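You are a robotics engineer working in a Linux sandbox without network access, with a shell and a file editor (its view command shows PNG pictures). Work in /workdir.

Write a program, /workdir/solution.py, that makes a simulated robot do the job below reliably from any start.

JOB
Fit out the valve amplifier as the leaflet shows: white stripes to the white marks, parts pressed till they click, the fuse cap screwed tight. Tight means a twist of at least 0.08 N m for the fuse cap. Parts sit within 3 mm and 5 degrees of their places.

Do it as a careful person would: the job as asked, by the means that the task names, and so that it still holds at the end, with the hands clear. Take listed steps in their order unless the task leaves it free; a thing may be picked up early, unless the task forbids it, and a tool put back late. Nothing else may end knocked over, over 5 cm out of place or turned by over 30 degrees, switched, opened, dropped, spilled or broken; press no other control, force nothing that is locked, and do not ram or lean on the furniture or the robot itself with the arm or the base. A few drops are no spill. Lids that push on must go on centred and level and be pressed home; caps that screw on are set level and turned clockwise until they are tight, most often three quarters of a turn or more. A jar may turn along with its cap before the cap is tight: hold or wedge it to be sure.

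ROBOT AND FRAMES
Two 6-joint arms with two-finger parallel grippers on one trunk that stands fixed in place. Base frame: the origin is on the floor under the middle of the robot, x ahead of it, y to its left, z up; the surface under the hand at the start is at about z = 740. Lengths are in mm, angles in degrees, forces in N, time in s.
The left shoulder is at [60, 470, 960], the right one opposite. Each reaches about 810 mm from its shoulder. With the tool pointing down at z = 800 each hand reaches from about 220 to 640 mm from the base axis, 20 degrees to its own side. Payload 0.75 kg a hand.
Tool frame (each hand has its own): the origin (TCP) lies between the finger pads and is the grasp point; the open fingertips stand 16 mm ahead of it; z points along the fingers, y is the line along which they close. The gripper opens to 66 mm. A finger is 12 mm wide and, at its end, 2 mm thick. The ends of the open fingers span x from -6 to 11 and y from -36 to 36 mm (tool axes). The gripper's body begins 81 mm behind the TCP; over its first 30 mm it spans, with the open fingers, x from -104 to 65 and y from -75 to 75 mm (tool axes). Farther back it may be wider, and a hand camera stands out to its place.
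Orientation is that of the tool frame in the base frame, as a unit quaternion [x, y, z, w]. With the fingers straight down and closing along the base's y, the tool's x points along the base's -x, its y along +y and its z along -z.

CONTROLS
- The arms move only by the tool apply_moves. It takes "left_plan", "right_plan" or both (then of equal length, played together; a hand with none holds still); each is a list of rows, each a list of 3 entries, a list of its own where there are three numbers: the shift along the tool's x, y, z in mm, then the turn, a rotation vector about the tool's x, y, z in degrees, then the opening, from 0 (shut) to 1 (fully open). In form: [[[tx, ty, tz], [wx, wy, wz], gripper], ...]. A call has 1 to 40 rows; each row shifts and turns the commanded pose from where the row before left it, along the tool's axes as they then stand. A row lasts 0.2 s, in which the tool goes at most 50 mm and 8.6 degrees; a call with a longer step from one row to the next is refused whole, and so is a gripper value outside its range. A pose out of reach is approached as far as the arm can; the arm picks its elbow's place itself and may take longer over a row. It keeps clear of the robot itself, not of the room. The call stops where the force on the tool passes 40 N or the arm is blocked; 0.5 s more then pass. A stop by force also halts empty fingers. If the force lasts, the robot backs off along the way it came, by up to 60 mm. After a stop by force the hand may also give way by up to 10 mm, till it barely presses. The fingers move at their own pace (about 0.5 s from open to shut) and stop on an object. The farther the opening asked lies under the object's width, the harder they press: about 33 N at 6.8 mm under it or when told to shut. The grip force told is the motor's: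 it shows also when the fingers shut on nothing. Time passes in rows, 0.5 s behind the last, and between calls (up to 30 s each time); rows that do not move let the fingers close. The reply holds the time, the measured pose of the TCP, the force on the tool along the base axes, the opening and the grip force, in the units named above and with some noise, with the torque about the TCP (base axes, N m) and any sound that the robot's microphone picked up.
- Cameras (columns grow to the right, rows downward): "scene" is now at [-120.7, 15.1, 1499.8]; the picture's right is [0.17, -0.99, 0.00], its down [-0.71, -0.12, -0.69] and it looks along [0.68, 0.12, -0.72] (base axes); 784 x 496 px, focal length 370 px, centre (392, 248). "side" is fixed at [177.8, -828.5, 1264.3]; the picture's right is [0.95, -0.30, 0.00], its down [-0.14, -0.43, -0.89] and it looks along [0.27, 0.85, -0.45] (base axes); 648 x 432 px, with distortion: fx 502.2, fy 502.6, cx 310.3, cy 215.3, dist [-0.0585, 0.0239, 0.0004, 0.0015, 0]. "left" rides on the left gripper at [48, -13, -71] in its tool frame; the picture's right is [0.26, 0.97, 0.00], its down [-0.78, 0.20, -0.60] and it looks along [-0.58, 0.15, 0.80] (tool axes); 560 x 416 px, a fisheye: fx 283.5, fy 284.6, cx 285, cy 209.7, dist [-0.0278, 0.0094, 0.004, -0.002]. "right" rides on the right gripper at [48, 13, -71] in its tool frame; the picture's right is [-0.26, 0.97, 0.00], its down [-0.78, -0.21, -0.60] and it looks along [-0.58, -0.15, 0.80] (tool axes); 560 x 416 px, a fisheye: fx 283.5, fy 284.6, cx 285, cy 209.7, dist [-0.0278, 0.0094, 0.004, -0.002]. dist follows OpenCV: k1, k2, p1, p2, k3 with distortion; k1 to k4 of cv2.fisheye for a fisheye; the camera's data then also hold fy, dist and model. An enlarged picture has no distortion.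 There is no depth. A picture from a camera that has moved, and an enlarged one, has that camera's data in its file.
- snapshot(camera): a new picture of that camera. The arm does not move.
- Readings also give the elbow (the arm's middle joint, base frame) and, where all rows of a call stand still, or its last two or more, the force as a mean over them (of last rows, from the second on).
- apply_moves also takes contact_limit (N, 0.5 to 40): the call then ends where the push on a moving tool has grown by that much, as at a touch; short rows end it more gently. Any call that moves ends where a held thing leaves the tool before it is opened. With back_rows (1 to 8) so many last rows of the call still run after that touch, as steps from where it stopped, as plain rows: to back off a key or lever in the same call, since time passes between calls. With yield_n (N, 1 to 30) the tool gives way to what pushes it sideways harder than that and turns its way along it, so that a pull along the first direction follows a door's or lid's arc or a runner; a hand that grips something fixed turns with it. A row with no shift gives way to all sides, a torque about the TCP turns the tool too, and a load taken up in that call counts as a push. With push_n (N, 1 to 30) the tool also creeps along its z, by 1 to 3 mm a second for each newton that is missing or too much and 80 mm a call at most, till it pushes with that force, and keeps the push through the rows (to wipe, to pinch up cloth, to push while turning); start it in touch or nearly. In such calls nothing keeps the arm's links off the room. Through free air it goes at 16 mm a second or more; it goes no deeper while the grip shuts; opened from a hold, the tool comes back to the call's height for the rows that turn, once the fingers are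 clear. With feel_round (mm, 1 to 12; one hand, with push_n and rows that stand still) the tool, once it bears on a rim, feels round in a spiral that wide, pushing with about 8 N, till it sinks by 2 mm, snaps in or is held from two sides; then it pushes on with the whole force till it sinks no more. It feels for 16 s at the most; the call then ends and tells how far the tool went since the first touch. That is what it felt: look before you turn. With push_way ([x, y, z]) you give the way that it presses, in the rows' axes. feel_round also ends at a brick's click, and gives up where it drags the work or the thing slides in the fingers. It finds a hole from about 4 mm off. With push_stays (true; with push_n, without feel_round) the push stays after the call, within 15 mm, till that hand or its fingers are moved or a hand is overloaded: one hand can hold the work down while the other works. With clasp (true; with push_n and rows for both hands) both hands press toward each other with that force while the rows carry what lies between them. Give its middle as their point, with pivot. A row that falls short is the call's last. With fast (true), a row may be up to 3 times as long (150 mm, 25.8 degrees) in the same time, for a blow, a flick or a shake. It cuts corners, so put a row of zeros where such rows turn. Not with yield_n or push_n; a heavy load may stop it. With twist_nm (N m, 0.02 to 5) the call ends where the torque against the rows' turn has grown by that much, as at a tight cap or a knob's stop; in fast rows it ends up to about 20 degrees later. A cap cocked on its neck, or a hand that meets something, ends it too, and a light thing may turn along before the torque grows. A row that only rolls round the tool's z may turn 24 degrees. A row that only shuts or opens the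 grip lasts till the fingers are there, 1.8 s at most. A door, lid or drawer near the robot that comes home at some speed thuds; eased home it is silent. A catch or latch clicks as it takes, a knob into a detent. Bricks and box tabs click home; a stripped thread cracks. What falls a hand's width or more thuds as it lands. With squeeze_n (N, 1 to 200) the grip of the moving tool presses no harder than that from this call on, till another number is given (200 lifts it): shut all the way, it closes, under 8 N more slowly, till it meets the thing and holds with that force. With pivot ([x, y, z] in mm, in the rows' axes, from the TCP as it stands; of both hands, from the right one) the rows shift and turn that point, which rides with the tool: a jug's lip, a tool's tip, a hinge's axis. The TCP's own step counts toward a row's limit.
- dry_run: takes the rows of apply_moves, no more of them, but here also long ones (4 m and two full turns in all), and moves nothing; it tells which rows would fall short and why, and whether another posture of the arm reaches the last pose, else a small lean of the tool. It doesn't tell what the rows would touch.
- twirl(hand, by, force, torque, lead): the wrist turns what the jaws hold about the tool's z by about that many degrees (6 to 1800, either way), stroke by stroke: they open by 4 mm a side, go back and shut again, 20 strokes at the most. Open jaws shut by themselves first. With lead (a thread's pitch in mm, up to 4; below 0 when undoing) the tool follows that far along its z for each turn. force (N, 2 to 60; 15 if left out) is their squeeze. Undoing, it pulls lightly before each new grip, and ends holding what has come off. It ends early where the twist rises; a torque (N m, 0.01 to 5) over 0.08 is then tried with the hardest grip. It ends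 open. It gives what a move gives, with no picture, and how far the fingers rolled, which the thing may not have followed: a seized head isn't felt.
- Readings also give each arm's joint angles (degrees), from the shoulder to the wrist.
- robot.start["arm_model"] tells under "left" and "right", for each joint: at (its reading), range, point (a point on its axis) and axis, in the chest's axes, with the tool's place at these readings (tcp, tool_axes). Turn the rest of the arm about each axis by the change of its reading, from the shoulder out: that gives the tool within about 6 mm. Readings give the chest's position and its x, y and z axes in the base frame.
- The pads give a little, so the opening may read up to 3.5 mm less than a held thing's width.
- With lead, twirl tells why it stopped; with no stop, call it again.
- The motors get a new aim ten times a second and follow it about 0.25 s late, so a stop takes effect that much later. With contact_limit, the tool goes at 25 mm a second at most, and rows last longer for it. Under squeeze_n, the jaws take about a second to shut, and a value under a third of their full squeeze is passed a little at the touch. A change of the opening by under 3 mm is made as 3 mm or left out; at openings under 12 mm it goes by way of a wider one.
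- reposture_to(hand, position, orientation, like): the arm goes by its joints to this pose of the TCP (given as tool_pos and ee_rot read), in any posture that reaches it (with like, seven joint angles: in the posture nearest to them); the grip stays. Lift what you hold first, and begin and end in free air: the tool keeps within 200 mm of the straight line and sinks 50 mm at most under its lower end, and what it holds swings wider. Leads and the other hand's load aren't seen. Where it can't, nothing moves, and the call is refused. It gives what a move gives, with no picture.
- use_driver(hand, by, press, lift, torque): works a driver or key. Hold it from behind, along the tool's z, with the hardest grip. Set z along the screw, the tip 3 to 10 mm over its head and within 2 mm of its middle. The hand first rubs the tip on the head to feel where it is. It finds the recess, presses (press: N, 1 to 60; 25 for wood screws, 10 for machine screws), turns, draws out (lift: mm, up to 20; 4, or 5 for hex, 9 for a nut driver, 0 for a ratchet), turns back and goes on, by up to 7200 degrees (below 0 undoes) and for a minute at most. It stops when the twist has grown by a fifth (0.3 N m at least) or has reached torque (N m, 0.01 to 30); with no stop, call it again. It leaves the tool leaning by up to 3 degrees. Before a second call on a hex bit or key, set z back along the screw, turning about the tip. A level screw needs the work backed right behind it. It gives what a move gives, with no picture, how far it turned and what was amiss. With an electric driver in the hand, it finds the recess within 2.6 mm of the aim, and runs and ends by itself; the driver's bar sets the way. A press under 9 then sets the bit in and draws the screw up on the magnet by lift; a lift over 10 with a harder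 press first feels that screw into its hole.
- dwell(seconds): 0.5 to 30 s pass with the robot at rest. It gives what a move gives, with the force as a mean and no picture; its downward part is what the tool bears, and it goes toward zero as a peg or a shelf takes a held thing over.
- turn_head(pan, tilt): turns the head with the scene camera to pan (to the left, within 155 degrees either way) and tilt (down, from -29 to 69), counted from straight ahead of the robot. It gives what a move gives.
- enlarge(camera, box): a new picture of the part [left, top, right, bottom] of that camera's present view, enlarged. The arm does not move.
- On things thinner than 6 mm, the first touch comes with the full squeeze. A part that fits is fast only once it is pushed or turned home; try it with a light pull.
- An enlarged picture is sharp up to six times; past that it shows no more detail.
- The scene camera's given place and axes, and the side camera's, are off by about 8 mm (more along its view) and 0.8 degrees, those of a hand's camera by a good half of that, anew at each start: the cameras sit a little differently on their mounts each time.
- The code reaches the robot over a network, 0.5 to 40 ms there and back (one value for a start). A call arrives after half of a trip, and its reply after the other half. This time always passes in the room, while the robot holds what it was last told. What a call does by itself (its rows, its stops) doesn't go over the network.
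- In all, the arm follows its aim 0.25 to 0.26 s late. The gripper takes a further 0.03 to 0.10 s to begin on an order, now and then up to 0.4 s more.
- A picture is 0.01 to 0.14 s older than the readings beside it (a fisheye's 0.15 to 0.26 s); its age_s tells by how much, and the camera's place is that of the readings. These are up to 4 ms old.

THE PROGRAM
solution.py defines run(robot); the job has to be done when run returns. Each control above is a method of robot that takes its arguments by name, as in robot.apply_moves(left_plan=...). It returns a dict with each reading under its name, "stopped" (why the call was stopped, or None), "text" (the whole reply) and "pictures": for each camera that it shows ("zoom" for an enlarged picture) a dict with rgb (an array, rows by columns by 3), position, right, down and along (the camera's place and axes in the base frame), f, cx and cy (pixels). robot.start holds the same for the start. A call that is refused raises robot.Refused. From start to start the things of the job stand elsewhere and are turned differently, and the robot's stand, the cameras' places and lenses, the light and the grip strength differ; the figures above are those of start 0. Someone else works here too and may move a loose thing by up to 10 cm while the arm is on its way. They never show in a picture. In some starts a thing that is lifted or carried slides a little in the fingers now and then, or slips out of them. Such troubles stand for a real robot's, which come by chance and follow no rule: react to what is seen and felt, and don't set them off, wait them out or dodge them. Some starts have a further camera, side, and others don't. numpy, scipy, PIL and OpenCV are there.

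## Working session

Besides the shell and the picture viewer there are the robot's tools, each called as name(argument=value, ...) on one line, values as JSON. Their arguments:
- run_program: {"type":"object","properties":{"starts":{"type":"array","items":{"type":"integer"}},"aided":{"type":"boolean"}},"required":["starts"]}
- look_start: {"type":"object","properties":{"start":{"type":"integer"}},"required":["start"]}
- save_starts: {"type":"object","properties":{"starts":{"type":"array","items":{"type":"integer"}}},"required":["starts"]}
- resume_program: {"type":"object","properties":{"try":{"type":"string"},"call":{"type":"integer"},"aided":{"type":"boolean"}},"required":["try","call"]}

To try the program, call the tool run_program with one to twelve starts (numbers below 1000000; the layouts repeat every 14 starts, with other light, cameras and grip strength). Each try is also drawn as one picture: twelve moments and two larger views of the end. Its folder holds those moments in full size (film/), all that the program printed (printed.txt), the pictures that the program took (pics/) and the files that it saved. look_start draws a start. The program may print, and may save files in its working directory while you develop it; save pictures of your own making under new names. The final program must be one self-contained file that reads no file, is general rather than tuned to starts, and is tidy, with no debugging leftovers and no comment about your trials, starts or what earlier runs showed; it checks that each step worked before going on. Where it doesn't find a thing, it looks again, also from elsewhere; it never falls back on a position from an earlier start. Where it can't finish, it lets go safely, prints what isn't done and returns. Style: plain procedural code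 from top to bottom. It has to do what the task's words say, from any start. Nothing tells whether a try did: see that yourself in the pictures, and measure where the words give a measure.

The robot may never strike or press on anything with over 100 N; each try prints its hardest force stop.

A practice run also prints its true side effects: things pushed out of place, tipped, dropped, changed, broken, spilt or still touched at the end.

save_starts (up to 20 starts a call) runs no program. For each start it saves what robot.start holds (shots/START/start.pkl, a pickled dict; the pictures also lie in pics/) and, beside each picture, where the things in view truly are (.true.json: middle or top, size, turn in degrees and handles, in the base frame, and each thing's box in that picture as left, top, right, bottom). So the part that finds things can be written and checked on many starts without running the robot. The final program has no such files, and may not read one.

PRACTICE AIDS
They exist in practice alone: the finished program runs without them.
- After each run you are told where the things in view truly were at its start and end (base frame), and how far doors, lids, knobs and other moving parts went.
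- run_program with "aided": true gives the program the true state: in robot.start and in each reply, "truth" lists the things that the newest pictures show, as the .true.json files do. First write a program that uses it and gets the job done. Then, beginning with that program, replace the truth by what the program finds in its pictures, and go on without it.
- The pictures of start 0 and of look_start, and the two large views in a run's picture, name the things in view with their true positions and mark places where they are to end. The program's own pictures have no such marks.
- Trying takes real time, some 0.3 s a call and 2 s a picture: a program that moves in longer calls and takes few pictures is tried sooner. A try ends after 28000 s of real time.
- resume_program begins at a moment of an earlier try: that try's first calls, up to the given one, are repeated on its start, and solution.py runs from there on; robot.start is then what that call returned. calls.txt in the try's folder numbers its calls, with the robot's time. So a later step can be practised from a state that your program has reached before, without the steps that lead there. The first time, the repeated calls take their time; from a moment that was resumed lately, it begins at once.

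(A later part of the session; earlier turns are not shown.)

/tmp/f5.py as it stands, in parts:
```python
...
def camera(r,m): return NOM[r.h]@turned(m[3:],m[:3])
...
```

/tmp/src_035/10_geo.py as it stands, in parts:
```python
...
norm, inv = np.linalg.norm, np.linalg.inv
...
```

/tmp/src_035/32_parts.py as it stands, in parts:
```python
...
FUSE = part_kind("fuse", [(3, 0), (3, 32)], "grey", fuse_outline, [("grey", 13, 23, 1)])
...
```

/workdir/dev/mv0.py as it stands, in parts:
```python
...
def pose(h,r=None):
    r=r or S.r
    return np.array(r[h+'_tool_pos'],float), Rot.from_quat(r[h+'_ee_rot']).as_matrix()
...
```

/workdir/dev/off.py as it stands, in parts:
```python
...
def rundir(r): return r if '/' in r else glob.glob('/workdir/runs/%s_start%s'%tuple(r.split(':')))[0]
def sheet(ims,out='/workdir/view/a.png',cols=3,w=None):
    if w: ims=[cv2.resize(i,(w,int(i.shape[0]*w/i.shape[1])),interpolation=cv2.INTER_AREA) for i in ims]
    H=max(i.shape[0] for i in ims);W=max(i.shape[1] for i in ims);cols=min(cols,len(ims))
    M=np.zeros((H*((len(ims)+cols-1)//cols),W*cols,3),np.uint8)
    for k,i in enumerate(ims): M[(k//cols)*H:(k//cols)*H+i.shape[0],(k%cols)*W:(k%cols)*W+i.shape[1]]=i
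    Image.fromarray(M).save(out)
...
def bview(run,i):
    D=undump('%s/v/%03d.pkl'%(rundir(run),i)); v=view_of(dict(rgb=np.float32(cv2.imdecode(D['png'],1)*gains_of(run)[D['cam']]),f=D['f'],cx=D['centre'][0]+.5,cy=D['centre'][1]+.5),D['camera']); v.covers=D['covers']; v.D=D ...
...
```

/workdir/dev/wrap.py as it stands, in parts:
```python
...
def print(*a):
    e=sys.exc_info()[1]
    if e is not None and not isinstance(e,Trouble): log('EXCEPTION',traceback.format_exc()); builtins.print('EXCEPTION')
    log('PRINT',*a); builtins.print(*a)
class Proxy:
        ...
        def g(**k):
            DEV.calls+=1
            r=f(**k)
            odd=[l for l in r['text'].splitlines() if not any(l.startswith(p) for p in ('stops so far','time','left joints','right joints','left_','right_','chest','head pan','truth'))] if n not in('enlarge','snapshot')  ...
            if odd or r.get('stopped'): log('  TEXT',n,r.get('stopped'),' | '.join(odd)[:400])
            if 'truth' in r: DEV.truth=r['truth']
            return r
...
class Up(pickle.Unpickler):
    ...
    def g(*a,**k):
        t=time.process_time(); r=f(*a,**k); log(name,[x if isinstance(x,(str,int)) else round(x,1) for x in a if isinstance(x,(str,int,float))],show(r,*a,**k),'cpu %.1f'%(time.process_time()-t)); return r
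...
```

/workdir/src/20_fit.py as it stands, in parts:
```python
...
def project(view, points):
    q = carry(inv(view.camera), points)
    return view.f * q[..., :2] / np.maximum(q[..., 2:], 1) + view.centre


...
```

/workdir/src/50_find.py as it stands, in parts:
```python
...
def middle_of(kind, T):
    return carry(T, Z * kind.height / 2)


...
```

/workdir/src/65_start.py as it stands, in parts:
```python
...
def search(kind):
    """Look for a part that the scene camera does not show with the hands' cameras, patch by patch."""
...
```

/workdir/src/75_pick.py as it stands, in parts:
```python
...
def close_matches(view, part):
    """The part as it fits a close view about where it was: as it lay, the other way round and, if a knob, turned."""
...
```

View /workdir/view/a.png

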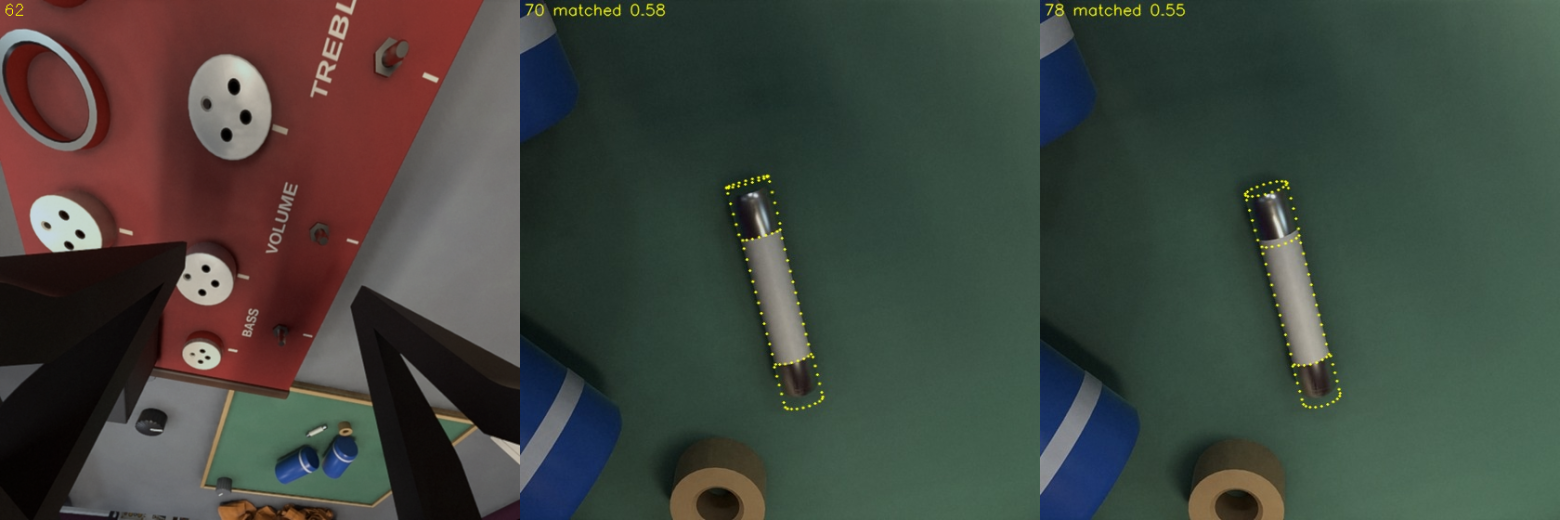

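```bash
cd /workdir; cat dev/off.py; cat src/20_fit.py
```

```text
import sys; sys.path.insert(0,'/workdir')
import glob as _g
for _f in sorted(_g.glob('/workdir/src/*.py'))+['/workdir/dev/wrap.py']: exec(compile(open(_f).read(),_f,'exec'))
import glob, json
from PIL import Image
DEV.out=sys.stdout; print=builtins.print; fit=_fit; find_parts=_find_parts
def getview(run,i):
    D=undump('%s/v/%03d.pkl'%(rundir(run),i)); v=view_of(dict(rgb=cv2.imdecode(D['png'],1),f=D['f'],cx=D['centre'][0]+.5,cy=D['centre'][1]+.5),D['camera']); v.covers=D['covers']; v.D=D; return v
def rundir(r): return r if '/' in r else glob.glob('/workdir/runs/%s_start%s'%tuple(r.split(':')))[0]
def sheet(ims,out='/workdir/view/a.png',cols=3,w=None):
    if w: ims=[cv2.resize(i,(w,int(i.shape[0]*w/i.shape[1])),interpolation=cv2.INTER_AREA) for i in ims]
    H=max(i.shape[0] for i in ims);W=max(i.shape[1] for i in ims);cols=min(cols,len(ims))
    M=np.zeros((H*((len(ims)+cols-1)//cols),W*cols,3),np.uint8)
    for k,i in enumerate(ims): M[(k//cols)*H:(k//cols)*H+i.shape[0],(k%cols)*W:(k%cols)*W+i.shape[1]]=i
    Image.fromarray(M).save(out)
import re
_gains={}
def gains_of(run):
    """white balance for runs that were recorded without one"""
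    if run not in _gains:
        f=rundir(run)+'/gains.pkl'
        if os.path.exists(f): _gains[run]=pickle.load(open(f,'rb'))
        elif int(rundir(run).split('/')[-1][:3])>31: _gains[run]=dict(scene=1,left=1,right=1)
        else:
            G={}
            for i in range(3,18):
                v=getview(run,i); p='%s/v/%03d_camera_sighting.pkl'%(rundir(run),i)
                if v.D['by']=='chassis_view': G.setdefault(v.D['cam'],[]).append(table_colour(v,undump(p)['pose'] if os.path.exists(p) else v.camera@inv(camera_sighting(v,chassis_outline,v.D['chassis'],8,2.5,6).camera)))
            _gains[run]={c:100/np.median(g,0) for c,g in G.items()}; pickle.dump(_gains[run],open(f,'wb'))
    return _gains[run]
def bview(run,i):
    D=undump('%s/v/%03d.pkl'%(rundir(run),i)); v=view_of(dict(rgb=np.float32(cv2.imdecode(D['png'],1)*gains_of(run)[D['cam']]),f=D['f'],cx=D['centre'][0]+.5,cy=D['centre'][1]+.5),D['camera']); v.covers=D['covers']; v.D=D; return v
def views_by(run,by):
    return [int(f[-7:-4]) for f in sorted(glob.glob(rundir(run)+'/v/[0-9][0-9][0-9].pkl')) if undump(f)['by']==by]
state.reading={'time':0}
RUNS=['031:43','031:46','031:47','031:49','031:50','031:53','031:54','024:28','024:30','024:31','024:34','024:37','024:38']

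# ---------------------------------------------------------------------------------------------
# Fitting outline models to pictures
# An outline is an array of rows: point (3), tangent (3), a vector towards the brighter side (3;
# zero where either side may be brighter) and a weight.
# ---------------------------------------------------------------------------------------------
LUMINANCE = np.float32([0.35, 0.77, 0.28])


def view_of(picture, camera):
    """A picture without distortion, made ready for fitting; camera is its pose."""
    rgb = cv2.GaussianBlur(np.asarray(picture["rgb"], np.float32), (0, 0), 0.9)
    light = np.log(rgb + 20)
    slopes = [cv2.Sobel(light, cv2.CV_32F, dx, 1 - dx, scale=1 / 8) for dx in (1, 0)]
    grain = np.percentile(np.abs(slopes[0][::2, ::2]), 40)
    return Record(raw=picture["rgb"], rgb=rgb, slopes=slopes, camera=camera, f=picture["f"], size=np.array(rgb.shape[1::-1]),
                  centre=np.array([picture["cx"], picture["cy"]]) - 0.5, faint=0.012 + 4 * grain,
                  maps={}, covers=[], free=np.ones(rgb.shape[:2], np.float32))


def project(view, points):
    q = carry(inv(view.camera), points)
    return view.f * q[..., :2] / np.maximum(q[..., 2:], 1) + view.centre


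def sight(view, pixel):
    pixel = np.asarray(pixel, float)
    flat = (pixel - view.centre) / view.f
    return unit(np.concatenate([flat, np.ones(flat.shape[:-1] + (1,))], -1)) @ view.camera[:3, :3].T


def on_level(view, pixel, z):
    ray = sight(view, pixel)
    return view.camera[:3, 3] + ray * ((z - view.camera[2, 3]) / ray[..., 2:])


def inside(view, pixels, border=3):
    return ((pixels >= border) & (pixels < view.size - border)).all(-1)


def sample(image, pixels):
    pixels = np.asarray(pixels, np.float32)
    grid = pixels.reshape(len(pixels), -1, 2)
    values = cv2.remap(image, grid, None, cv2.INTER_LINEAR, borderMode=cv2.BORDER_REPLICATE)
    return values.reshape(pixels.shape[:-1] + image.shape[2:])


def line_edge(a, b, bright=(0, 0, 0), weight=1., step=3.):
    a, b = np.asarray(a, float), np.asarray(b, float)
    count = max(1, round(norm(b - a) / step))
    rows = np.tile(np.r_[a, unit(b - a), bright, weight], (count, 1))
    rows[:, :3] += np.outer((np.arange(count) + 0.5) / count, b - a)
    return rows


def round_edge(centre, radius, outside=0, upward=0, weight=1., step=3.):
    """A level circle; outside and upward (1, 0 or -1) tell which side of it is brighter."""
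    count = max(8, round(2 * np.pi * radius / step))
    out = ring_points(1, 0, count)
    return np.column_stack([centre + radius * out, np.cross(Z, out), outside * out + upward * Z,
                            np.full(count, weight)])


def flank_edges(eye, centre, low, high, outside=0, weight=1., step=3.):
    """The two outlines of an upright cone's flank between low and high, each (radius, z)."""
    (r0, z0), (r1, z1) = low, high
    to_eye = eye - [centre[0], centre[1], z0]
    share = (r0 + to_eye[2] * (r1 - r0) / (z1 - z0)) / max(norm(to_eye[:2]), 1e-6)
    if abs(share) >= 0.98:
        return np.zeros((0, 10))
    rows = []
    for side in (-1, 1):
        a = heading(to_eye) + side * np.degrees(np.arccos(share))
        out = np.array([cos(a), sin(a), 0])
        rows.append(line_edge(np.r_[centre[:2], z0] + r0 * out, np.r_[centre[:2], z1] + r1 * out,
                              outside * out, weight, step))
    return np.vstack(rows)


def trace(view, outline, T, twists):
    """The outline's visible points in the picture, with their normals and how the twists move them."""
    eye = view.camera[:3, 3]
    rows = outline(carry(inv(T), eye))
    points = carry(T, rows[:, :3])
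    pixels = project(view, points)
    seen = inside(view, pixels) & ((points - eye) @ view.camera[:3, 2] > 15)
    seen[seen] = ~hidden(points[seen], eye, view.covers, 0.8)
    if view.free is not None and len(rows):
        seen &= sample(view.free, pixels) > 0.5
    rows, points, pixels = rows[seen], points[seen], pixels[seen]
    tangent = project(view, points + 0.1 * rows[:, 3:6] @ T[:3, :3].T) - pixels
    normal = unit(tangent) @ [[0, 1], [-1, 0]]
    side = ((project(view, points + 0.1 * rows[:, 6:9] @ T[:3, :3].T) - pixels) * normal).sum(1)
    signed = np.abs(side) > 1e-3
    normal[signed & (side < 0)] *= -1
    moved = points + 0.01 * (twists[:, None, :3] + np.cross(twists[:, None, 3:], points))
    flow = (project(view, moved) - pixels) / 0.01
    squeezed = norm(tangent, axis=1) * norm(points - eye, axis=1) / (0.1 * view.f)
    return Record(pixels=pixels, normal=normal, signed=signed, flow=flow, rows=rows,
                  weight=rows[:, 9] * np.clip(squeezed, 0.1, 1))


def edge_strength(view, across, lengthwise, signed):
    """0 to 1: how clearly the colour steps across an edge, given the slopes across and along it."""
    step = np.where(signed, across @ LUMINANCE, norm(across, axis=-1) / 1.6)
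    step = np.maximum(step - 0.6 * norm(lengthwise, axis=-1), 0)
    return step, step ** 2 / (step ** 2 + view.faint ** 2)


def fine_edges(view):
    """Edge strength (0 to 255) at each pixel, for 12 signed and 6 unsigned directions."""
    gx, gy = view.slopes
    xx, xy, yy = (np.einsum("ijk,ijk->ij", a, b) for a, b in ((gx, gx), (gx, gy), (gy, gy)))
    light_x, light_y, layers = gx @ LUMINANCE, gy @ LUMINANCE, [None] * 18
    for k in range(6):
        c, s = np.float32(cos(30 * k)), np.float32(sin(30 * k))
        across = np.abs(c * c * xx + 2 * c * s * xy + s * s * yy)
        spoil, step = 0.45 * np.sqrt(np.abs(xx + yy - across)), c * light_x + s * light_y
        for index, value in ((k, step), (k + 6, -step), (k + 12, np.sqrt(across) / 1.6)):
            value = np.maximum(value - spoil, 0) ** 2
            layers[index] = cv2.convertScaleAbs(cv2.blur(value / (value + np.float32(view.faint ** 2)), (2, 2)), alpha=255)
    return layers


def edge_maps(view, cell):
    """Edge strength (0 to 1) in cells of so many pixels, for each of the directions."""
    if "fine" not in view.maps:
        view.maps["fine"] = fine_edges(view)
    if cell not in view.maps:
        maps = []
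        for fine in view.maps["fine"]:
            near = cv2.blur(cv2.dilate(fine, np.ones((cell + 1, cell + 1), np.uint8)), (cell + 1, cell + 1))
            near = near[cell // 2::cell, cell // 2::cell] / np.float32(255)
            maps.append(np.pad(near - 0.6 * cv2.blur(near, (9, 9)), 1))
        view.maps[cell] = np.array(maps)
    return view.maps[cell]


def edge_layers(traced):
    direction = np.round(atan2(traced.normal[:, 1], traced.normal[:, 0]) / 30).astype(int)
    return np.where(traced.signed, direction % 12, 12 + direction % 6)


def rough_scores(view, traced, offsets, cell):
    """How well the traced outline lies on edges for each row of offsets (amounts of its twists)."""
    maps = edge_maps(view, cell)
    pixels = traced.pixels + np.tensordot(offsets, traced.flow, 1)
    cells = np.clip((pixels / cell + 1).astype(int), 0, np.array(maps.shape[:0:-1]) - 1)
    return maps[edge_layers(traced), cells[..., 1], cells[..., 0]] @ traced.weight


def rough_guesses(views, outline, T, twists, count):
    """The likeliest poses on a grid over the twists' range, as amounts of the twists."""
    traces = [trace(view, outline, T, twists) for view in views]
    flow = np.concatenate([t.flow.reshape(len(twists), -1) for t in traces], 1)
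    if flow.shape[1] < 20:
        return [np.zeros(len(twists))]
    modes, spans, _ = np.linalg.svd(flow / np.sqrt(flow.shape[1] / 2), full_matrices=False)
    for cell in (3, 4, 6, 8, 12, 16, 24):
        steps = np.floor(2.6 * spans / cell + 0.3).astype(int)
        if np.prod(2. * steps + 1) < 20000:
            break
    grid = np.array(list(itertools.product(*[np.arange(-n, n + 1) for n in steps])))
    offsets = grid * cell / np.maximum(spans, 1e-6) @ modes.T
    near = norm(offsets, axis=1) < 3.2
    grid, offsets = grid[near], offsets[near]
    total = sum(t.weight.sum() for t in traces)
    score = sum(rough_scores(v, t, offsets, cell) for v, t in zip(views, traces)) / total
    score -= 0.004 * (offsets ** 2).sum(1)
    guesses = []
    for _ in range(count):
        best = score.argmax()
        if score[best] > -9:
            guesses.append((offsets[best], cell))
        score[np.abs(grid - grid[best]).max(1) <= 1] = -10
    return guesses


def edge_candidates(view, traced, reach):
    """For each point, the offsets along its normal of the four clearest edges, and their strengths."""
    n = traced.normal[:, None, None]
    t = n @ [[0, 1], [-1, 0]]
    offsets = np.arange(-reach - 1, reach + 2.)
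    pixels = traced.pixels[:, None, None] + offsets[:, None, None] * n + np.array([-1.5, 0, 1.5])[:, None] * t
    gx, gy = (sample(slope, pixels).mean(2) for slope in view.slopes)
    step, strength = edge_strength(view, gx * n[..., 0] + gy * n[..., 1], gx * t[..., 0] + gy * t[..., 1],
                                   traced.signed[:, None])
    left, middle, right = step[:, :-2], step[:, 1:-1], step[:, 2:]
    peak = np.where((middle > left) & (middle >= right), strength[:, 1:-1], 0)
    exact = offsets[1:-1] + np.clip(0.5 * (right - left) / np.maximum(2 * middle - left - right, 1e-9), -0.5, 0.5)
    order = np.argsort(-peak * (1 - 0.3 * np.abs(exact) / reach), axis=1)[:, :4]
    return np.take_along_axis(exact, order, 1), np.take_along_axis(peak, order, 1)


def settle(views, outline, T0, twists, amounts, blur, sharp):
    """Pull the outline onto the nearest edges, ever more narrowly."""
    found = Record(pose=screw(amounts @ twists) @ T0, score=0., support=0., amounts=amounts,
                   spread=np.eye(len(twists)))
    for width in [w for w in (8, 5, 3, 2) if sharp < w <= blur] + [sharp, sharp]:
        traces = [(v, trace(v, outline, found.pose, twists)) for v in views]
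        traces = [(v, t) for v, t in traces if len(t.weight)]
        if sum(len(t.weight) for _, t in traces) < 8:
            return found
        candidates = [edge_candidates(v, t, int(2.5 * width + 2)) for v, t in traces]
        offset, strength = (np.vstack([c[i] for c in candidates]) for i in (0, 1))
        slope = np.vstack([np.einsum("kni,ni->nk", t.flow, t.normal) for _, t in traces])
        weight = np.concatenate([t.weight for _, t in traces])
        change = np.zeros(len(twists))
        for _ in range(4):
            belief = strength * np.exp(-0.5 * ((offset - (slope @ change)[:, None]) / width) ** 2)
            share = belief / (belief.sum(1, keepdims=True) + 0.15) * weight[:, None] / (3 * width ** 2)
            information = (slope.T * share.sum(1)) @ slope + np.eye(len(twists))
            change = np.linalg.solve(information, slope.T @ (share * offset).sum(1) - found.amounts)
        amounts = found.amounts + change
        support = belief.max(1) @ weight
        found = Record(pose=screw(amounts @ twists) @ T0, score=support / weight.sum(), support=support,
                       amounts=amounts, spread=np.linalg.inv(information))
    return found


def fit(views, outline, T, twists, tries=3, sharp=1.2):
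    """The pose near T, within the twists' range, at which the outline best matches the pictures."""
    starts = [(np.zeros(len(twists)), 3)]
    if tries:
        starts += [g for g in rough_guesses(views, outline, T, twists, tries) if isinstance(g, tuple)]
    results = [settle(views, outline, T, twists, amounts, max(cell, 3), sharp) for amounts, cell in starts]
    return max(results, key=lambda r: r.support * (1 - 0.006 * r.amounts @ r.amounts))
```

```bash
cd /workdir; cat src/45_look.py src/40_move.py; sed -n 1,200p dev/wrap.py
```

```text
# ---------------------------------------------------------------------------------------------
# Looking, and calibrating the arms and cameras on the chassis and the fingers
# ---------------------------------------------------------------------------------------------
def told_pose(picture):
    u, _, vt = np.linalg.svd(np.column_stack([picture["right"], picture["down"], picture["along"]]))
    return frame(picture["position"], u @ vt)


def camera_pose(camera):
    return state.head if camera == "scene" else tool(camera) @ arms[camera].mount


def hand_solids(hand, T, width):
    return placed(T, PALM[hand] + finger_solids(width))


def look(camera, points):
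    """An enlarged picture that takes in the points."""
    lens = state.lenses[camera]
    q = carry(inv(camera_pose(camera)), points)
    if camera == "scene":
        flat = q[:, :2] / np.maximum(q[:, 2:], 1)
    else:
        off_axis = np.arctan2(norm(q[:, :2], axis=1), q[:, 2])[:, None]
        flat = unit(q[:, :2]) * off_axis * (1 + lens["dist"][0] * off_axis ** 2)
    size = np.array(lens["rgb"].shape[1::-1])
    pixels = np.clip(flat * lens["f"] + [lens["cx"], lens["cy"]], 0, size)
    shape = size if camera == "scene" else np.array([400, 400])
    half = shape / 2 * np.clip((np.ptp(pixels, axis=0) / shape).max(), 1 / 6, 1)
    middle = np.clip((pixels.min(0) + pixels.max(0)) / 2, half, size - half)
    box = np.round(np.r_[middle - half, middle + half]).astype(int).tolist()
    picture = state.robot.enlarge(camera=camera, box=box)["pictures"]["zoom"]
    view = view_of({**picture, "rgb": np.float32(picture["rgb"] * state.gains[camera])}, camera_pose(camera))
    for hand, arm in arms.items():
        solids = hand_solids(hand, tool(hand), arm.width)
        view.covers += solids[-4:] if hand == camera else solids + forearm_solids(hand, joints(hand))
    view.robot = list(view.covers)
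    return view


def forearm_solids(hand, q):
    frames = links(hand, q)
    return placed(frames[2] @ ry(90), [FOREARM_SOLID]) + placed(frames[1], [UPPER_ARM_SOLID])


FOREARM_SOLID, UPPER_ARM_SOLID = drum(38, -30, FOREARM + 30), drum(45, 0, UPPER_ARM)


def ball(centre, radius):
    return centre + radius * np.vstack([np.eye(3), -np.eye(3)])


def camera_sighting(view, outline, T, slide, swing, tries):
    """The camera's pose in the frame of a known thing that is about at T, with weights for it."""
    scale = np.array([slide] * 3 + [swing] * 3)
    found = fit([view], outline, T, freedom(view.camera, scale[:3], scale[3:]), tries)
    again = fit([view], outline, found.pose, freedom(view.camera, 3 * scale[:3], 3 * scale[3:]), 0)
    doubt = again.spread * np.outer(3 * scale, 3 * scale) + np.diag([0.3] * 3 + [0.08] * 3) ** 2
    return Record(camera=inv(again.pose) @ view.camera, score=again.score, support=again.support,
                  weights=np.linalg.cholesky(np.linalg.inv(doubt)).T)


def table_colour(view, chassis):
    """The colour of the bare table in a view of the chassis: a grey half as bright as the sockets' white tops."""
    tops = carry(chassis, np.vstack([ring_points(r - 3, h, 12, (x, y)) for x, y, r, h, _ in SOCKETS]))
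    white = np.percentile(sample(view.rgb, project(view, tops)), 70, axis=0)
    shades = view.rgb[::6, ::6].reshape(-1, 3) / white + 0.001
    greys = shades[(shades.max(1) < 1.3 * shades.min(1)) & (np.abs(shades[:, 1] - 0.52) < 0.17)]
    return 0.52 * white * np.median(np.vstack([greys / greys[:, 1:2], np.ones(3)]), 0)


def solve_calibration():
    """The joints' offsets, the cameras' mounts and the chassis' place that agree best with the sightings."""
    spread = np.r_[np.tile([1.2, 1, 1, 3, 2.5, 2.5, 0.06, 3.5, 3.5, 6, 0.45, 0.45, 0.45], 2), 30, 30, 5]

    def unpack(x):
        x = x * spread
        mounts = {hand: MOUNT[hand] @ turned(x[13 * i + 10:13 * i + 13], x[13 * i + 7:13 * i + 10])
                  for i, hand in enumerate(HANDS)}
        return dict(zip(HANDS, (x[:7], x[13:20]))), mounts, state.first_chassis @ turned([0, 0, x[28]], [*x[26:28], 0])

    def misfit(x):
        offsets, mounts, chassis = unpack(x)
        rows = [x]
        for hand, motors, seen in state.sightings:
            camera = mounts[hand]
            if motors is not None:
                camera = inv(chassis) @ forward(hand, true_joints(hand, motors, offsets[hand])) @ camera
            miss = inv(seen.camera) @ camera
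            rows.append(seen.weights @ np.r_[miss[:3, 3], turn_of(miss)])
        return np.concatenate(rows)

    result = least_squares(misfit, state.calibration, loss="soft_l1", f_scale=2, ftol=1e-4)
    state.calibration = result.x
    offsets, mounts, world.chassis = unpack(result.x)
    for hand, arm in arms.items():
        arm.offsets, arm.mount = offsets[hand], mounts[hand]
    return norm(result.fun[len(spread):].reshape(-1, 6), axis=1)


# ---------------------------------------------------------------------------------------------
# Moving. Joint angles and poses are true ones (readings plus the calibrated offsets); the
# motors' aims run ahead of them by what friction, sag and a wanted push take up.
# ---------------------------------------------------------------------------------------------
state, world = Record(), Record()


class Trouble(Exception):
    """A step did not work."""


def note(reply):
    """Keep what a reply tells about the arms."""
    state.reading = reply
    state.heard += "".join(line for line in reply["text"].splitlines() if line.startswith("heard"))
    for hand, arm in arms.items():
        q = np.delete(np.array(reply[hand + "_joint angles"], float), 2)
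        miss = reply[hand + "_tool_pos"] - forward(hand, q)[:3, 3]
        slopes = np.radians(1000 * jacobian(hand, q)[:, :3])
        arm.motors = q + slopes @ np.linalg.solve(slopes.T @ slopes + 4 * np.eye(3), miss)
        arm.width = reply[hand + "_gripper_width"]
    return reply


def true_joints(hand, motors, offsets):
    load = shoulder_load(hand, motors)
    return motors + offsets[:6] + [0, offsets[6] * (load - 6), 0, 0, 0, 0]


def joints(hand):
    return true_joints(hand, arms[hand].motors, arms[hand].offsets)


def tool(hand):
    return forward(hand, joints(hand))


def reset_aim(hand):
    """Set the motors' aim to where the arm stands."""
    arm = arms[hand]
    arm.aim, arm.way = forward(hand, arm.motors + lead(hand, arm.motors, 0)), np.zeros(6)
    try:
        note(state.robot.reposture_to(hand=hand, position=arm.aim[:3, 3].tolist(),
                                      orientation=Rotation.from_matrix(arm.aim[:3, :3]).as_quat().tolist(),
                                      like=np.insert(arm.motors, 2, 0).tolist()))
    except state.robot.Refused:
        arm.aim = forward(hand, arm.motors)


def rows_to(arm, aim):
    """Rows from the arm's present aim to a new one, rounded as the robot rounds them."""
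    start, rows = arm.aim, []
    step = inv(start) @ aim
    count = int(max(norm(step[:3, 3]) / 49, norm(turn_of(step)) / 8.5)) + 1
    for i in range(count):
        step = inv(arm.aim) @ between(start, aim, (i + 1) / count)
        slide, turn = np.round(step[:3, 3], 1), np.round(turn_of(step), 2)
        arm.aim = arm.aim @ turned(turn, slide)
        rows.append([slide.tolist(), turn.tolist(), arm.opening / OPENING])
    return rows


def rows_along(hand, path, pushes=None):
    """Rows that take the joints along the path; pushes (rows of N m) are for the motors to add."""
    arm, rows = arms[hand], []
    last = joints(hand)
    for i, q in enumerate(path):
        arm.way = np.where(np.abs(q - last) > 0.02, np.sign(q - last), arm.way)
        motors = 2 * q - true_joints(hand, q, arm.offsets)
        motors += lead(hand, motors, arm.way) + arm.trim[(arm.way > 0).astype(int), range(6)]
        if pushes is not None:
            motors += pushes[i] / STIFFNESS
        rows += rows_to(arm, forward(hand, np.clip(motors, LOWEST + [1, 1, 1, 1, -9, 1], HIGHEST - 0.5)))
        last = q
    return rows


def play(plans, rest=1, **options):
    """Send the hands' rows, with so many rows of rest behind them; tell whether they ended at a twist."""
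    length = max(len(rows) for rows in plans.values()) + rest
    for hand, rows in plans.items():
        rows += [[[0, 0, 0], [0, 0, 0], arms[hand].opening / OPENING]] * (length - len(rows))
    for first in range(0, length, 40):
        reply = note(state.robot.apply_moves(**{hand + "_plan": rows[first:first + 40]
                                                for hand, rows in plans.items()}, **options))
        for hand in plans:
            if reply["stopped"] or f"{hand} hand out of reach" in reply["text"]:
                reset_aim(hand)
        if reply["stopped"]:
            if "torque grew" in reply["stopped"]:
                return True
            raise Trouble(f"a move was stopped ({reply['stopped']})")
    return False


def follow(paths, rest=1):
    """Move through free air along the hands' paths, and learn from where the joints come to rest."""
    before = {hand: joints(hand) for hand in paths}
    play({hand: rows_along(hand, path) for hand, path in paths.items()}, rest)
    for hand, path in paths.items():
        arm, short = arms[hand], path[-1] - joints(hand)
        moved = np.abs(path[-1] - before[hand]) > 0.03
        if rest and np.abs(short).max() < 2.5:
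            arm.trim *= 1 if np.abs(path[-1] - before[hand]).max() < 15 else 0.6
            arm.trim[(arm.way > 0).astype(int), range(6)] += 0.5 * short * moved
            arm.trim = np.clip(arm.trim, -0.8, 0.8)


def paced(hand, corners, speed=40., spin=7.5):
    """Joint angles, one a row, along straight pieces in joint space, easing off at the end."""
    fine = np.vstack([np.linspace(a, b, int(np.abs(b - a).max() / 3) + 2)[:-1]
                      for a, b in zip(corners, corners[1:])] + [corners[-1]])
    poses = [forward(hand, q) for q in fine]
    steps = [inv(a) @ b for a, b in zip(poses, poses[1:])]
    rows = np.cumsum([0] + [max(norm(s[:3, 3]) / speed, norm(turn_of(s)) / spin, 1e-6) for s in steps])
    marks = np.linspace(0, rows[-1], int(rows[-1]) + 2)[1:]
    if rows[-1] > 2:
        marks = np.r_[0.4, np.linspace(0.4, rows[-1] - 0.3, int(rows[-1]) + 1)[1:], rows[-1]]
    return np.column_stack([np.interp(marks, rows, fine[:, j]) for j in range(6)])


def line(hand, A, B, step):
    """Joint angles along the straight way of the tool from A to B."""
    count = int(max(norm(B[:3, 3] - A[:3, 3]) / step, norm(turn_of(inv(A) @ B)) / 6)) + 1
    path = posture(hand, np.array([between(A, B, (i + 1) / count) for i in range(count)]), 0.5)
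    if np.isnan(path).any() or np.abs(np.diff(path, axis=0)).max(initial=0) > 60:
        raise Trouble("a place is out of reach")
    return path


def straight(hand, T, step=12., rest=1):
    """Move the tool straight to T, by so many millimetres a row."""
    follow({hand: line(hand, tool(hand), T, step)}, rest)


def settle_at(hand, T, point=(0, 0, 0), within=0.8, tries=5):
    """Correct the tool's pose till a point of it is that near its place (its height matters less)."""
    for _ in range(tries):
        now = tool(hand)
        if norm((carry(now, point) - carry(T, point)) * [1, 1, 0.5]) < within and norm(turn_of(inv(now) @ T)) < 1:
            break
        straight(hand, T)


def grip(hand, opening, squeeze=200):
    arms[hand].opening = float(np.clip(opening, 0, OPENING))
    play({hand: []}, 1, squeeze_n=squeeze)
    return arms[hand].width

# ======================= development wrappers =======================
import pickle, time, os, sys, io, contextlib, traceback, builtins
np.set_printoptions(precision=1, suppress=True, linewidth=220)
cv2.setNumThreads(1)
KINDS={k.name:k for k in SEARCH_ORDER}
def d6(T): return np.r_[T[:3,3],turn_of(T)]
DEV=Record(calls=0,views=0,out=None,ims=[],truth=None)
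def log(*a):
    DEV.out.write('%6.1f #%d '%(state.reading['time'] if hasattr(state,'reading') else 0,DEV.calls)+' '.join(('%.2f'%x if isinstance(x,float) else str(x)) for x in a)+'\n'); DEV.out.flush()
def print(*a):
    e=sys.exc_info()[1]
    if e is not None and not isinstance(e,Trouble): log('EXCEPTION',traceback.format_exc()); builtins.print('EXCEPTION')
    log('PRINT',*a); builtins.print(*a)
class Proxy:
    def __init__(s,r): s.r=r; s.start=r.start; s.Refused=r.Refused
    def __getattr__(s,n):
        f=getattr(s.r,n)
        def g(**k):
            DEV.calls+=1
            r=f(**k)
            odd=[l for l in r['text'].splitlines() if not any(l.startswith(p) for p in ('stops so far','time','left joints','right joints','left_','right_','chest','head pan','truth'))] if n not in('enlarge','snapshot') else []
            if odd or r.get('stopped'): log('  TEXT',n,r.get('stopped'),' | '.join(odd)[:400])
            if 'truth' in r: DEV.truth=r['truth']
            return r
        return g
class Pk(pickle.Pickler):
    def persistent_id(s,o):
        if isinstance(o,Record) and hasattr(o,'profile'): return o.name
    def reducer_override(s,o):
        if isinstance(o,Record): return (dict,(),None,None,iter([kv for kv in vars(o).items() if kv[0]!='view']+[('__rec__',1)]))
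        return NotImplemented
class Up(pickle.Unpickler):
    def persistent_load(s,n): return KINDS[n]
def revive(o,memo):
    if id(o) in memo: return memo[id(o)]
    if isinstance(o,dict):
        if '__rec__' in o:
            r=memo[id(o)]=Record(); vars(r).update({k:revive(v,memo) for k,v in o.items() if k!='__rec__'}); return r
        return {k:revive(v,memo) for k,v in o.items()}
    if isinstance(o,(list,tuple)): return type(o)(revive(v,memo) for v in o)
    return o
def dump(o,name):
    with open(name,'wb') as f: Pk(f).dump(o)
def undump(name): return revive(Up(open(name,'rb')).load(),{})
def snapshot_state():
    return dict(state={k:v for k,v in vars(state).items() if k not in('robot','reading','lenses')},lenses={c:{k:(v if k!='rgb' else v.shape) for k,v in l.items()} for c,l in state.lenses.items()},
                world={k:v for k,v in vars(world).items() if k!='heights'},arms=arms,calls=DEV.calls,views=DEV.views)
def checkpoint(tag):
    dump(snapshot_state(),'ck%04d.pkl'%DEV.calls); log('CHECKPOINT',tag)
def restore(name):
    D=undump(name); vars(state).update(D['state']); vars(world).update(D['world']); arms.update(D['arms'])
    state.lenses={c:{**l,'rgb':np.zeros(l['rgb'],np.uint8)} for c,l in D['lenses'].items()}
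    DEV.calls,DEV.views=D['calls'],D['views']
    world.fitted=[next(j for j in JOBS if j.kind is f.kind and np.allclose(j.pose,f.pose)) for f in world.fitted]
    if not hasattr(state,'gains'): state.gains=pickle.load(open(os.path.dirname(name)+'/gains.pkl','rb'))
    for p in world.loose: p.edges=0
    if hasattr(world,'backdrop'): map_room()
def overlay(view,items):
    im=np.ascontiguousarray(np.clip(view.raw,0,255).astype(np.uint8)).copy()
    for outline,T,col in items:
        for p in trace(view,outline,T,np.zeros((1,6))).pixels: cv2.circle(im,(int(p[0]*16),int(p[1]*16)),13,col,-1,cv2.LINE_AA,4)
    return im
def keep_image(name,im): cv2.imwrite(name,im[...,::-1],[cv2.IMWRITE_JPEG_QUALITY,92])
_look,_fit=look,fit
def look(camera,points):
    v=_look(camera,points); DEV.views+=1; v.id=DEV.views; v.items=[]; v.cam=camera
    os.makedirs('v',exist_ok=True)
    dump(dict(png=cv2.imencode('.png',np.clip(np.asarray(v.raw)+.5,0,255).astype(np.uint8))[1],camera=v.camera,f=v.f,centre=v.centre,covers=v.covers,cam=camera,tools={h:tool(h) for h in HANDS},loads={h:arms[h].load for h in HANDS},
              chassis=getattr(world,'chassis',None),fitted=world.fitted,loose=world.loose,by=sys._getframe(1).f_code.co_name,call=DEV.calls),'v/%03d.pkl'%v.id)
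    return v
def fit(views,outline,T,twists,*a,**k):
    r=_fit(views,outline,T,twists,*a,**k); v=views[0]
    if hasattr(v,'id'):
        who=sys._getframe(1).f_code.co_name
        if who!='matched': log('  fit v%d %s %s score %.2f sup %d'%(v.id,v.cam,who,r.score,r.support),'moved',d6(inv(T)@r.pose))
        for v in views:
            im=overlay(v,[(outline,r.pose,(255,255,0))]); cv2.putText(im,'%d %s %.2f'%(v.id,who,r.score),(4,16),0,.55,(255,255,0),1,cv2.LINE_AA); keep_image('v/%03d.jpg'%v.id,im)
            dump(dict(T=T,pose=r.pose,covers=v.covers,camera=v.camera),'v/%03d_%s.pkl'%(v.id,who))
    return r
_find_parts=find_parts
def find_parts(plan,wanted,*a):
    t=time.process_time(); parts=_find_parts(plan,wanted,*a); plan.free=None
    keep_image('survey%04d.jpg'%DEV.calls,np.rot90(overlay(plan,[(p.kind.outline,p.pose,(255,255,0)) for p in parts]+[(lambda e,st=st:tray_edges(st),T,(255,0,0)) for T,st in zip(world.trays,(STANDS,FUSE_STAND))])))
    log('survey %.0fs'%(time.process_time()-t),len(parts),'of',len(wanted),' '.join('%s/%s%d(%d,%d)'%(p.kind.name[:7],p.stance[0],p.score*100,*p.pose[:2,3]) for p in parts)); return parts
def traced(name,show=lambda r,*a,**k:''):
    f=globals()[name]
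    def g(*a,**k):
        t=time.process_time(); r=f(*a,**k); log(name,[x if isinstance(x,(str,int)) else round(x,1) for x in a if isinstance(x,(str,int,float))],show(r,*a,**k),'cpu %.1f'%(time.process_time()-t)); return r
    globals()[name]=g
def force(h): return np.array(state.reading[h+'_wrist_force'])
def _init(s,*a): Exception.__init__(s,*a); log('TROUBLE',*a,'in',[f.name for f in traceback.extract_stack()[-7:-1] if f.name!='g'])
Trouble.__init__=_init
def session(body):
    def run(robot):
        DEV.out=open('out.txt','w')
        try: body(Proxy(robot))
        except Exception: log('CRASH',traceback.format_exc()); builtins.print('CRASH',traceback.format_exc()[-300:])
        log('END cpu',time.process_time())
    return run
def resume(robot,name):
    state.robot=robot; restore(name); note(robot.start)
def true_offset(kind,seat_local,tag=''):
    if 'truth' not in state.robot.start: return
    tr=state.robot.snapshot(camera='scene').get('truth')
    if not tr: return
    tr=tr if isinstance(tr,list) else tr['things']
    ch=[t for t in tr if 'chassis' in t['name']][0]; C=shift(*ch['centre'][:2],DECK)@rz(ch['yaw'])
    own=[t for t in tr if t['name'].endswith(kind.name)]
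    if not own: return log('TRUE none')
    t=min(own,key=lambda t:norm((carry(inv(C@seat_local),t['centre']))[:2]))
    log('TRUE',tag,kind.name,'foot',carry(inv(C@seat_local),t['centre'])-Z*(kind.height-kind.pins)/2,'yaw',wrap(t['yaw']-ch['yaw']),'tilt',t['tilt'])
```

```bash
cd /workdir; export OMP_NUM_THREADS=1 OPENBLAS_NUM_THREADS=1; cat > /tmp/f1.py <<'E'
exec(open('/workdir/dev/off.py').read())
ims=[]
for s in (154,155,156,158,160,161,164):
    r='036:%d'%s
    for l in open(rundir(r)+'/out.txt'):
        m=re.search(r'look_closely v(\d+) fuse lying',l)
        if m:
            i=int(m.group(1)); v=bview(r,i)
            if v.D['by']!='part_view': continue
            p=[q for q in v.D['loose'] if q.kind is FUSE][0]
            f=max(close_matches(v,p),key=lambda g:g.edges*g.score)
            c=project(v,middle_of(FUSE,f.pose)).astype(int); h=int(22*v.f/norm(v.camera[:3,3]-f.pose[:3,3]))
            raw=np.clip(v.raw*1.6,0,255).astype(np.uint8)
            crop=cv2.getRectSubPix(raw,(2*h,2*h),(float(c[0]),float(c[1])))
            print(s,i,l.strip()[-60:],middle_of(FUSE,f.pose),v.camera[:3,3])
            ims.append(crop)
sheet(ims,cols=4,w=380)
E
python /tmp/f1.py; grep -h -A12 '"fuse"' shots/100/*scene*.true.json shots/100/pics/*scene*.true.json 2>/dev/null | head -40
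```

```text
{"time_s": 0.0, "things": [{"name": "amplifier chassis", "centre": [524.0, 44.0, 789.0], "size": [304.0, 200.0, 98.0], "yaw": -168.0, "tilt": 0, "foot_top_z": [740.0, 838.0], "box": [341, 139, 425, 236]}, {"name": "fuse", "centre": [555.0, -180.0, 764.0], "size": [6.0, 6.0, 32.0], "yaw": -90.0, "tilt": 0, "foot_top_z": [748.0, 780.0]}, {"name": "transformer cover", "centre": [609.0, -327.0, 776.0], "size": [58.0, 70.0, 56.0], "yaw": -83.0, "tilt": 0, "foot_top_z": [748.0, 804.0], "box": [483, 148, 511, 178]}, {"name": "large valve", "centre": [568.0, 254.0, 768.0], "size": [42.0, 42.0, 114.0], "yaw": -27.0, "tilt": 89, "foot_top_z": [738.0, 799.0], "box": [298, 167, 332, 185]}, {"name": "large valve", "centre": [647.0, 421.0, 767.0], "size": [42.0, 42.0, 114.0], "yaw": -114.0, "tilt": 84, "foot_top_z": [738.0, 795.0], "box": [260, 146, 274, 174]}, {"name": "brown-based valve", "centre": [713.0, 403.0, 765.0], "size": [30.0, 30.0, 93.0], "yaw": 122.0, "tilt": 96, "foot_top_z": [742.0, 789.0], "box": [272, 135, 281, 157]}, {"name": "small valve", "centre": [685.0, 319.0, 758.0], "size": [21.0, 21.0, 66.0], "yaw": 158.0, "tilt": 90, "foot_top_z": [744.0, 773.0], "box": [292, 148, 310, 158]}, {"name": "small valve", "centre": [543.0, 397.0, 758.0], "size": [21.0, 21.0, 66.0], "yaw": -172.0, "tilt": 91, "foot_top_z": [746.0, 771.0], "box": [259, 181, 280, 188]}, {"name": "valve screen", "centre": [367.0, 306.0, 758.0], "size": [36.0, 36.0, 76.0], "yaw": -165.0, "tilt": 90, "foot_top_z": [735.0, 781.0], "box": [273, 221, 303, 239]}, {"name": "valve screen", "centre": [456.0, 365.0, 766.0], "size": [36.0, 36.0, 76.0], "yaw": -80.0, "tilt": 90, "foot_top_z": [741.0, 790.0], "box": [266, 191, 280, 218]}, {"name": "capacitor", "centre": [680.0, -209.0, 763.0], "size":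 [30.0, 30.0, 60.0], "yaw": -175.0, "tilt": 90, "foot_top_z": [744.0, 782.0]}, {"name": "capacitor", "centre": [633.0, -242.0, 763.0], "size": [30.0, 30.0, 60.0], "yaw": 124.0, "tilt": 90, "foot_top_z": [745.0, 781.0], "box": [460, 152, 478, 170]}, {"name": "grey knob", "centre": [422.0, -145.0, 757.0], "size": [25.0, 25.0, 18.0], "yaw": 15.0, "tilt": 0, "foot_top_z": [748.0, 766.0], "box": [440, 209, 449, 219]}, {"name": "black knob", "centre": [496.0, -254.0, 757.0], "size": [34.0, 34.0, 18.0], "yaw": -153.0, "tilt": 0, "foot_top_z": [748.0, 766.0], "box": [471, 188, 484, 201]}, {"name": "grey knob", "centre": [281.0, -265.0, 749.0], "size": [25.0, 25.0, 18.0], "yaw": 11.0, "tilt": 0, "foot_top_z": [740.0, 758.0], "box": [487, 251, 498, 262]}, {"name": "fuse cap", "centre": [520.0, -337.0, 760.0], "size": [26.0, 26.0, 25.0], "yaw": 5.0, "tilt": 0, "foot_top_z": [748.0, 773.0], "box": [498, 182, 509, 194]}]}Traceback (most recent call last):
  File "/tmp/f1.py", line 11, in <module>
    f=max(close_matches(v,p),key=lambda g:g.edges*g.score)
          ~~~~~~~~~~~~~^^^^^
  File "/workdir/src/75_pick.py", line 68, in close_matches
    rise, found = 7 if on_deck(kind, T) else 3, []
                       ~~~~~~~^^^^^^^^^
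  File "/workdir/src/50_find.py", line 166, in on_deck
    return (np.abs(carry(inv(world.chassis), middle_of(kind, T))[:2]) < (148, 98)).all()
                             ^^^^^^^^^^^^^
AttributeError: 'Record' object has no attribute 'chassis'
```

View /workdir/view/a.png

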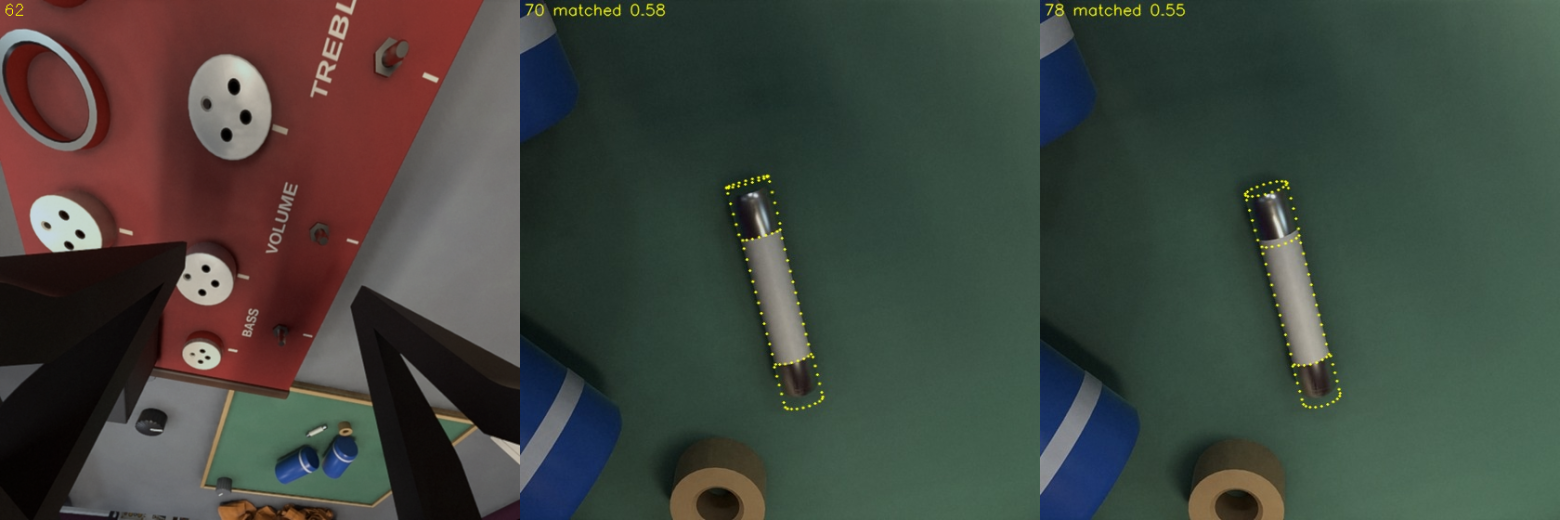

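```bash
cd /workdir; export OMP_NUM_THREADS=1 OPENBLAS_NUM_THREADS=1; sed -i "s/            p=\[q for q/            world.chassis=v.D['chassis']\n            p=[q for q/" /tmp/f1.py; python /tmp/f1.py
```

```text
154 70 closely v70 fuse lying 58/58l 57/57l moved [-1. -1.  6.] 171 [ 523.3 -188.1  757.4] [ 484.6 -225.7  894.8]
154 78 k_closely v78 fuse lying 55/55l 54/54l moved [-0. -1.  4.] 2 [ 524.2 -187.5  755.5] [ 483.4 -227.8  898.3]
156 66 k_closely v66 fuse lying 61/61l 61/61l moved [-2.  0.  6.] 8 [ 518.  -191.4  756.4] [ 458.2 -204.1  895.7]
156 74 _closely v74 fuse lying 60/60l 60/60l moved [-1.  0.  5.] 10 [ 517.6 -189.4  755.9] [ 456.7 -199.4  896.8]
156 84 k_closely v84 fuse lying 55/55l 51/51l moved [-0.  1.  6.] 6 [416.  195.6 748.6] [418.7 223.  903. ]
158 77 closely v77 fuse lying 64/64l 64/64l moved [-0. -2.  2.] 174 [ 528.8 -195.4  753.3] [ 508.3 -268.9  895.5]
161 73 k_closely v73 fuse lying 55/55l 54/54l moved [-2.  0.  5.] 8 [ 484.1 -199.3  755. ] [ 426.  -185.5  896.1]
164 64 k_closely v64 fuse lying 56/56l 53/53l moved [ 0. -1.  4.] 1 [ 527.7 -172.8  755.3] [ 553.3 -222.6  906.5]
```

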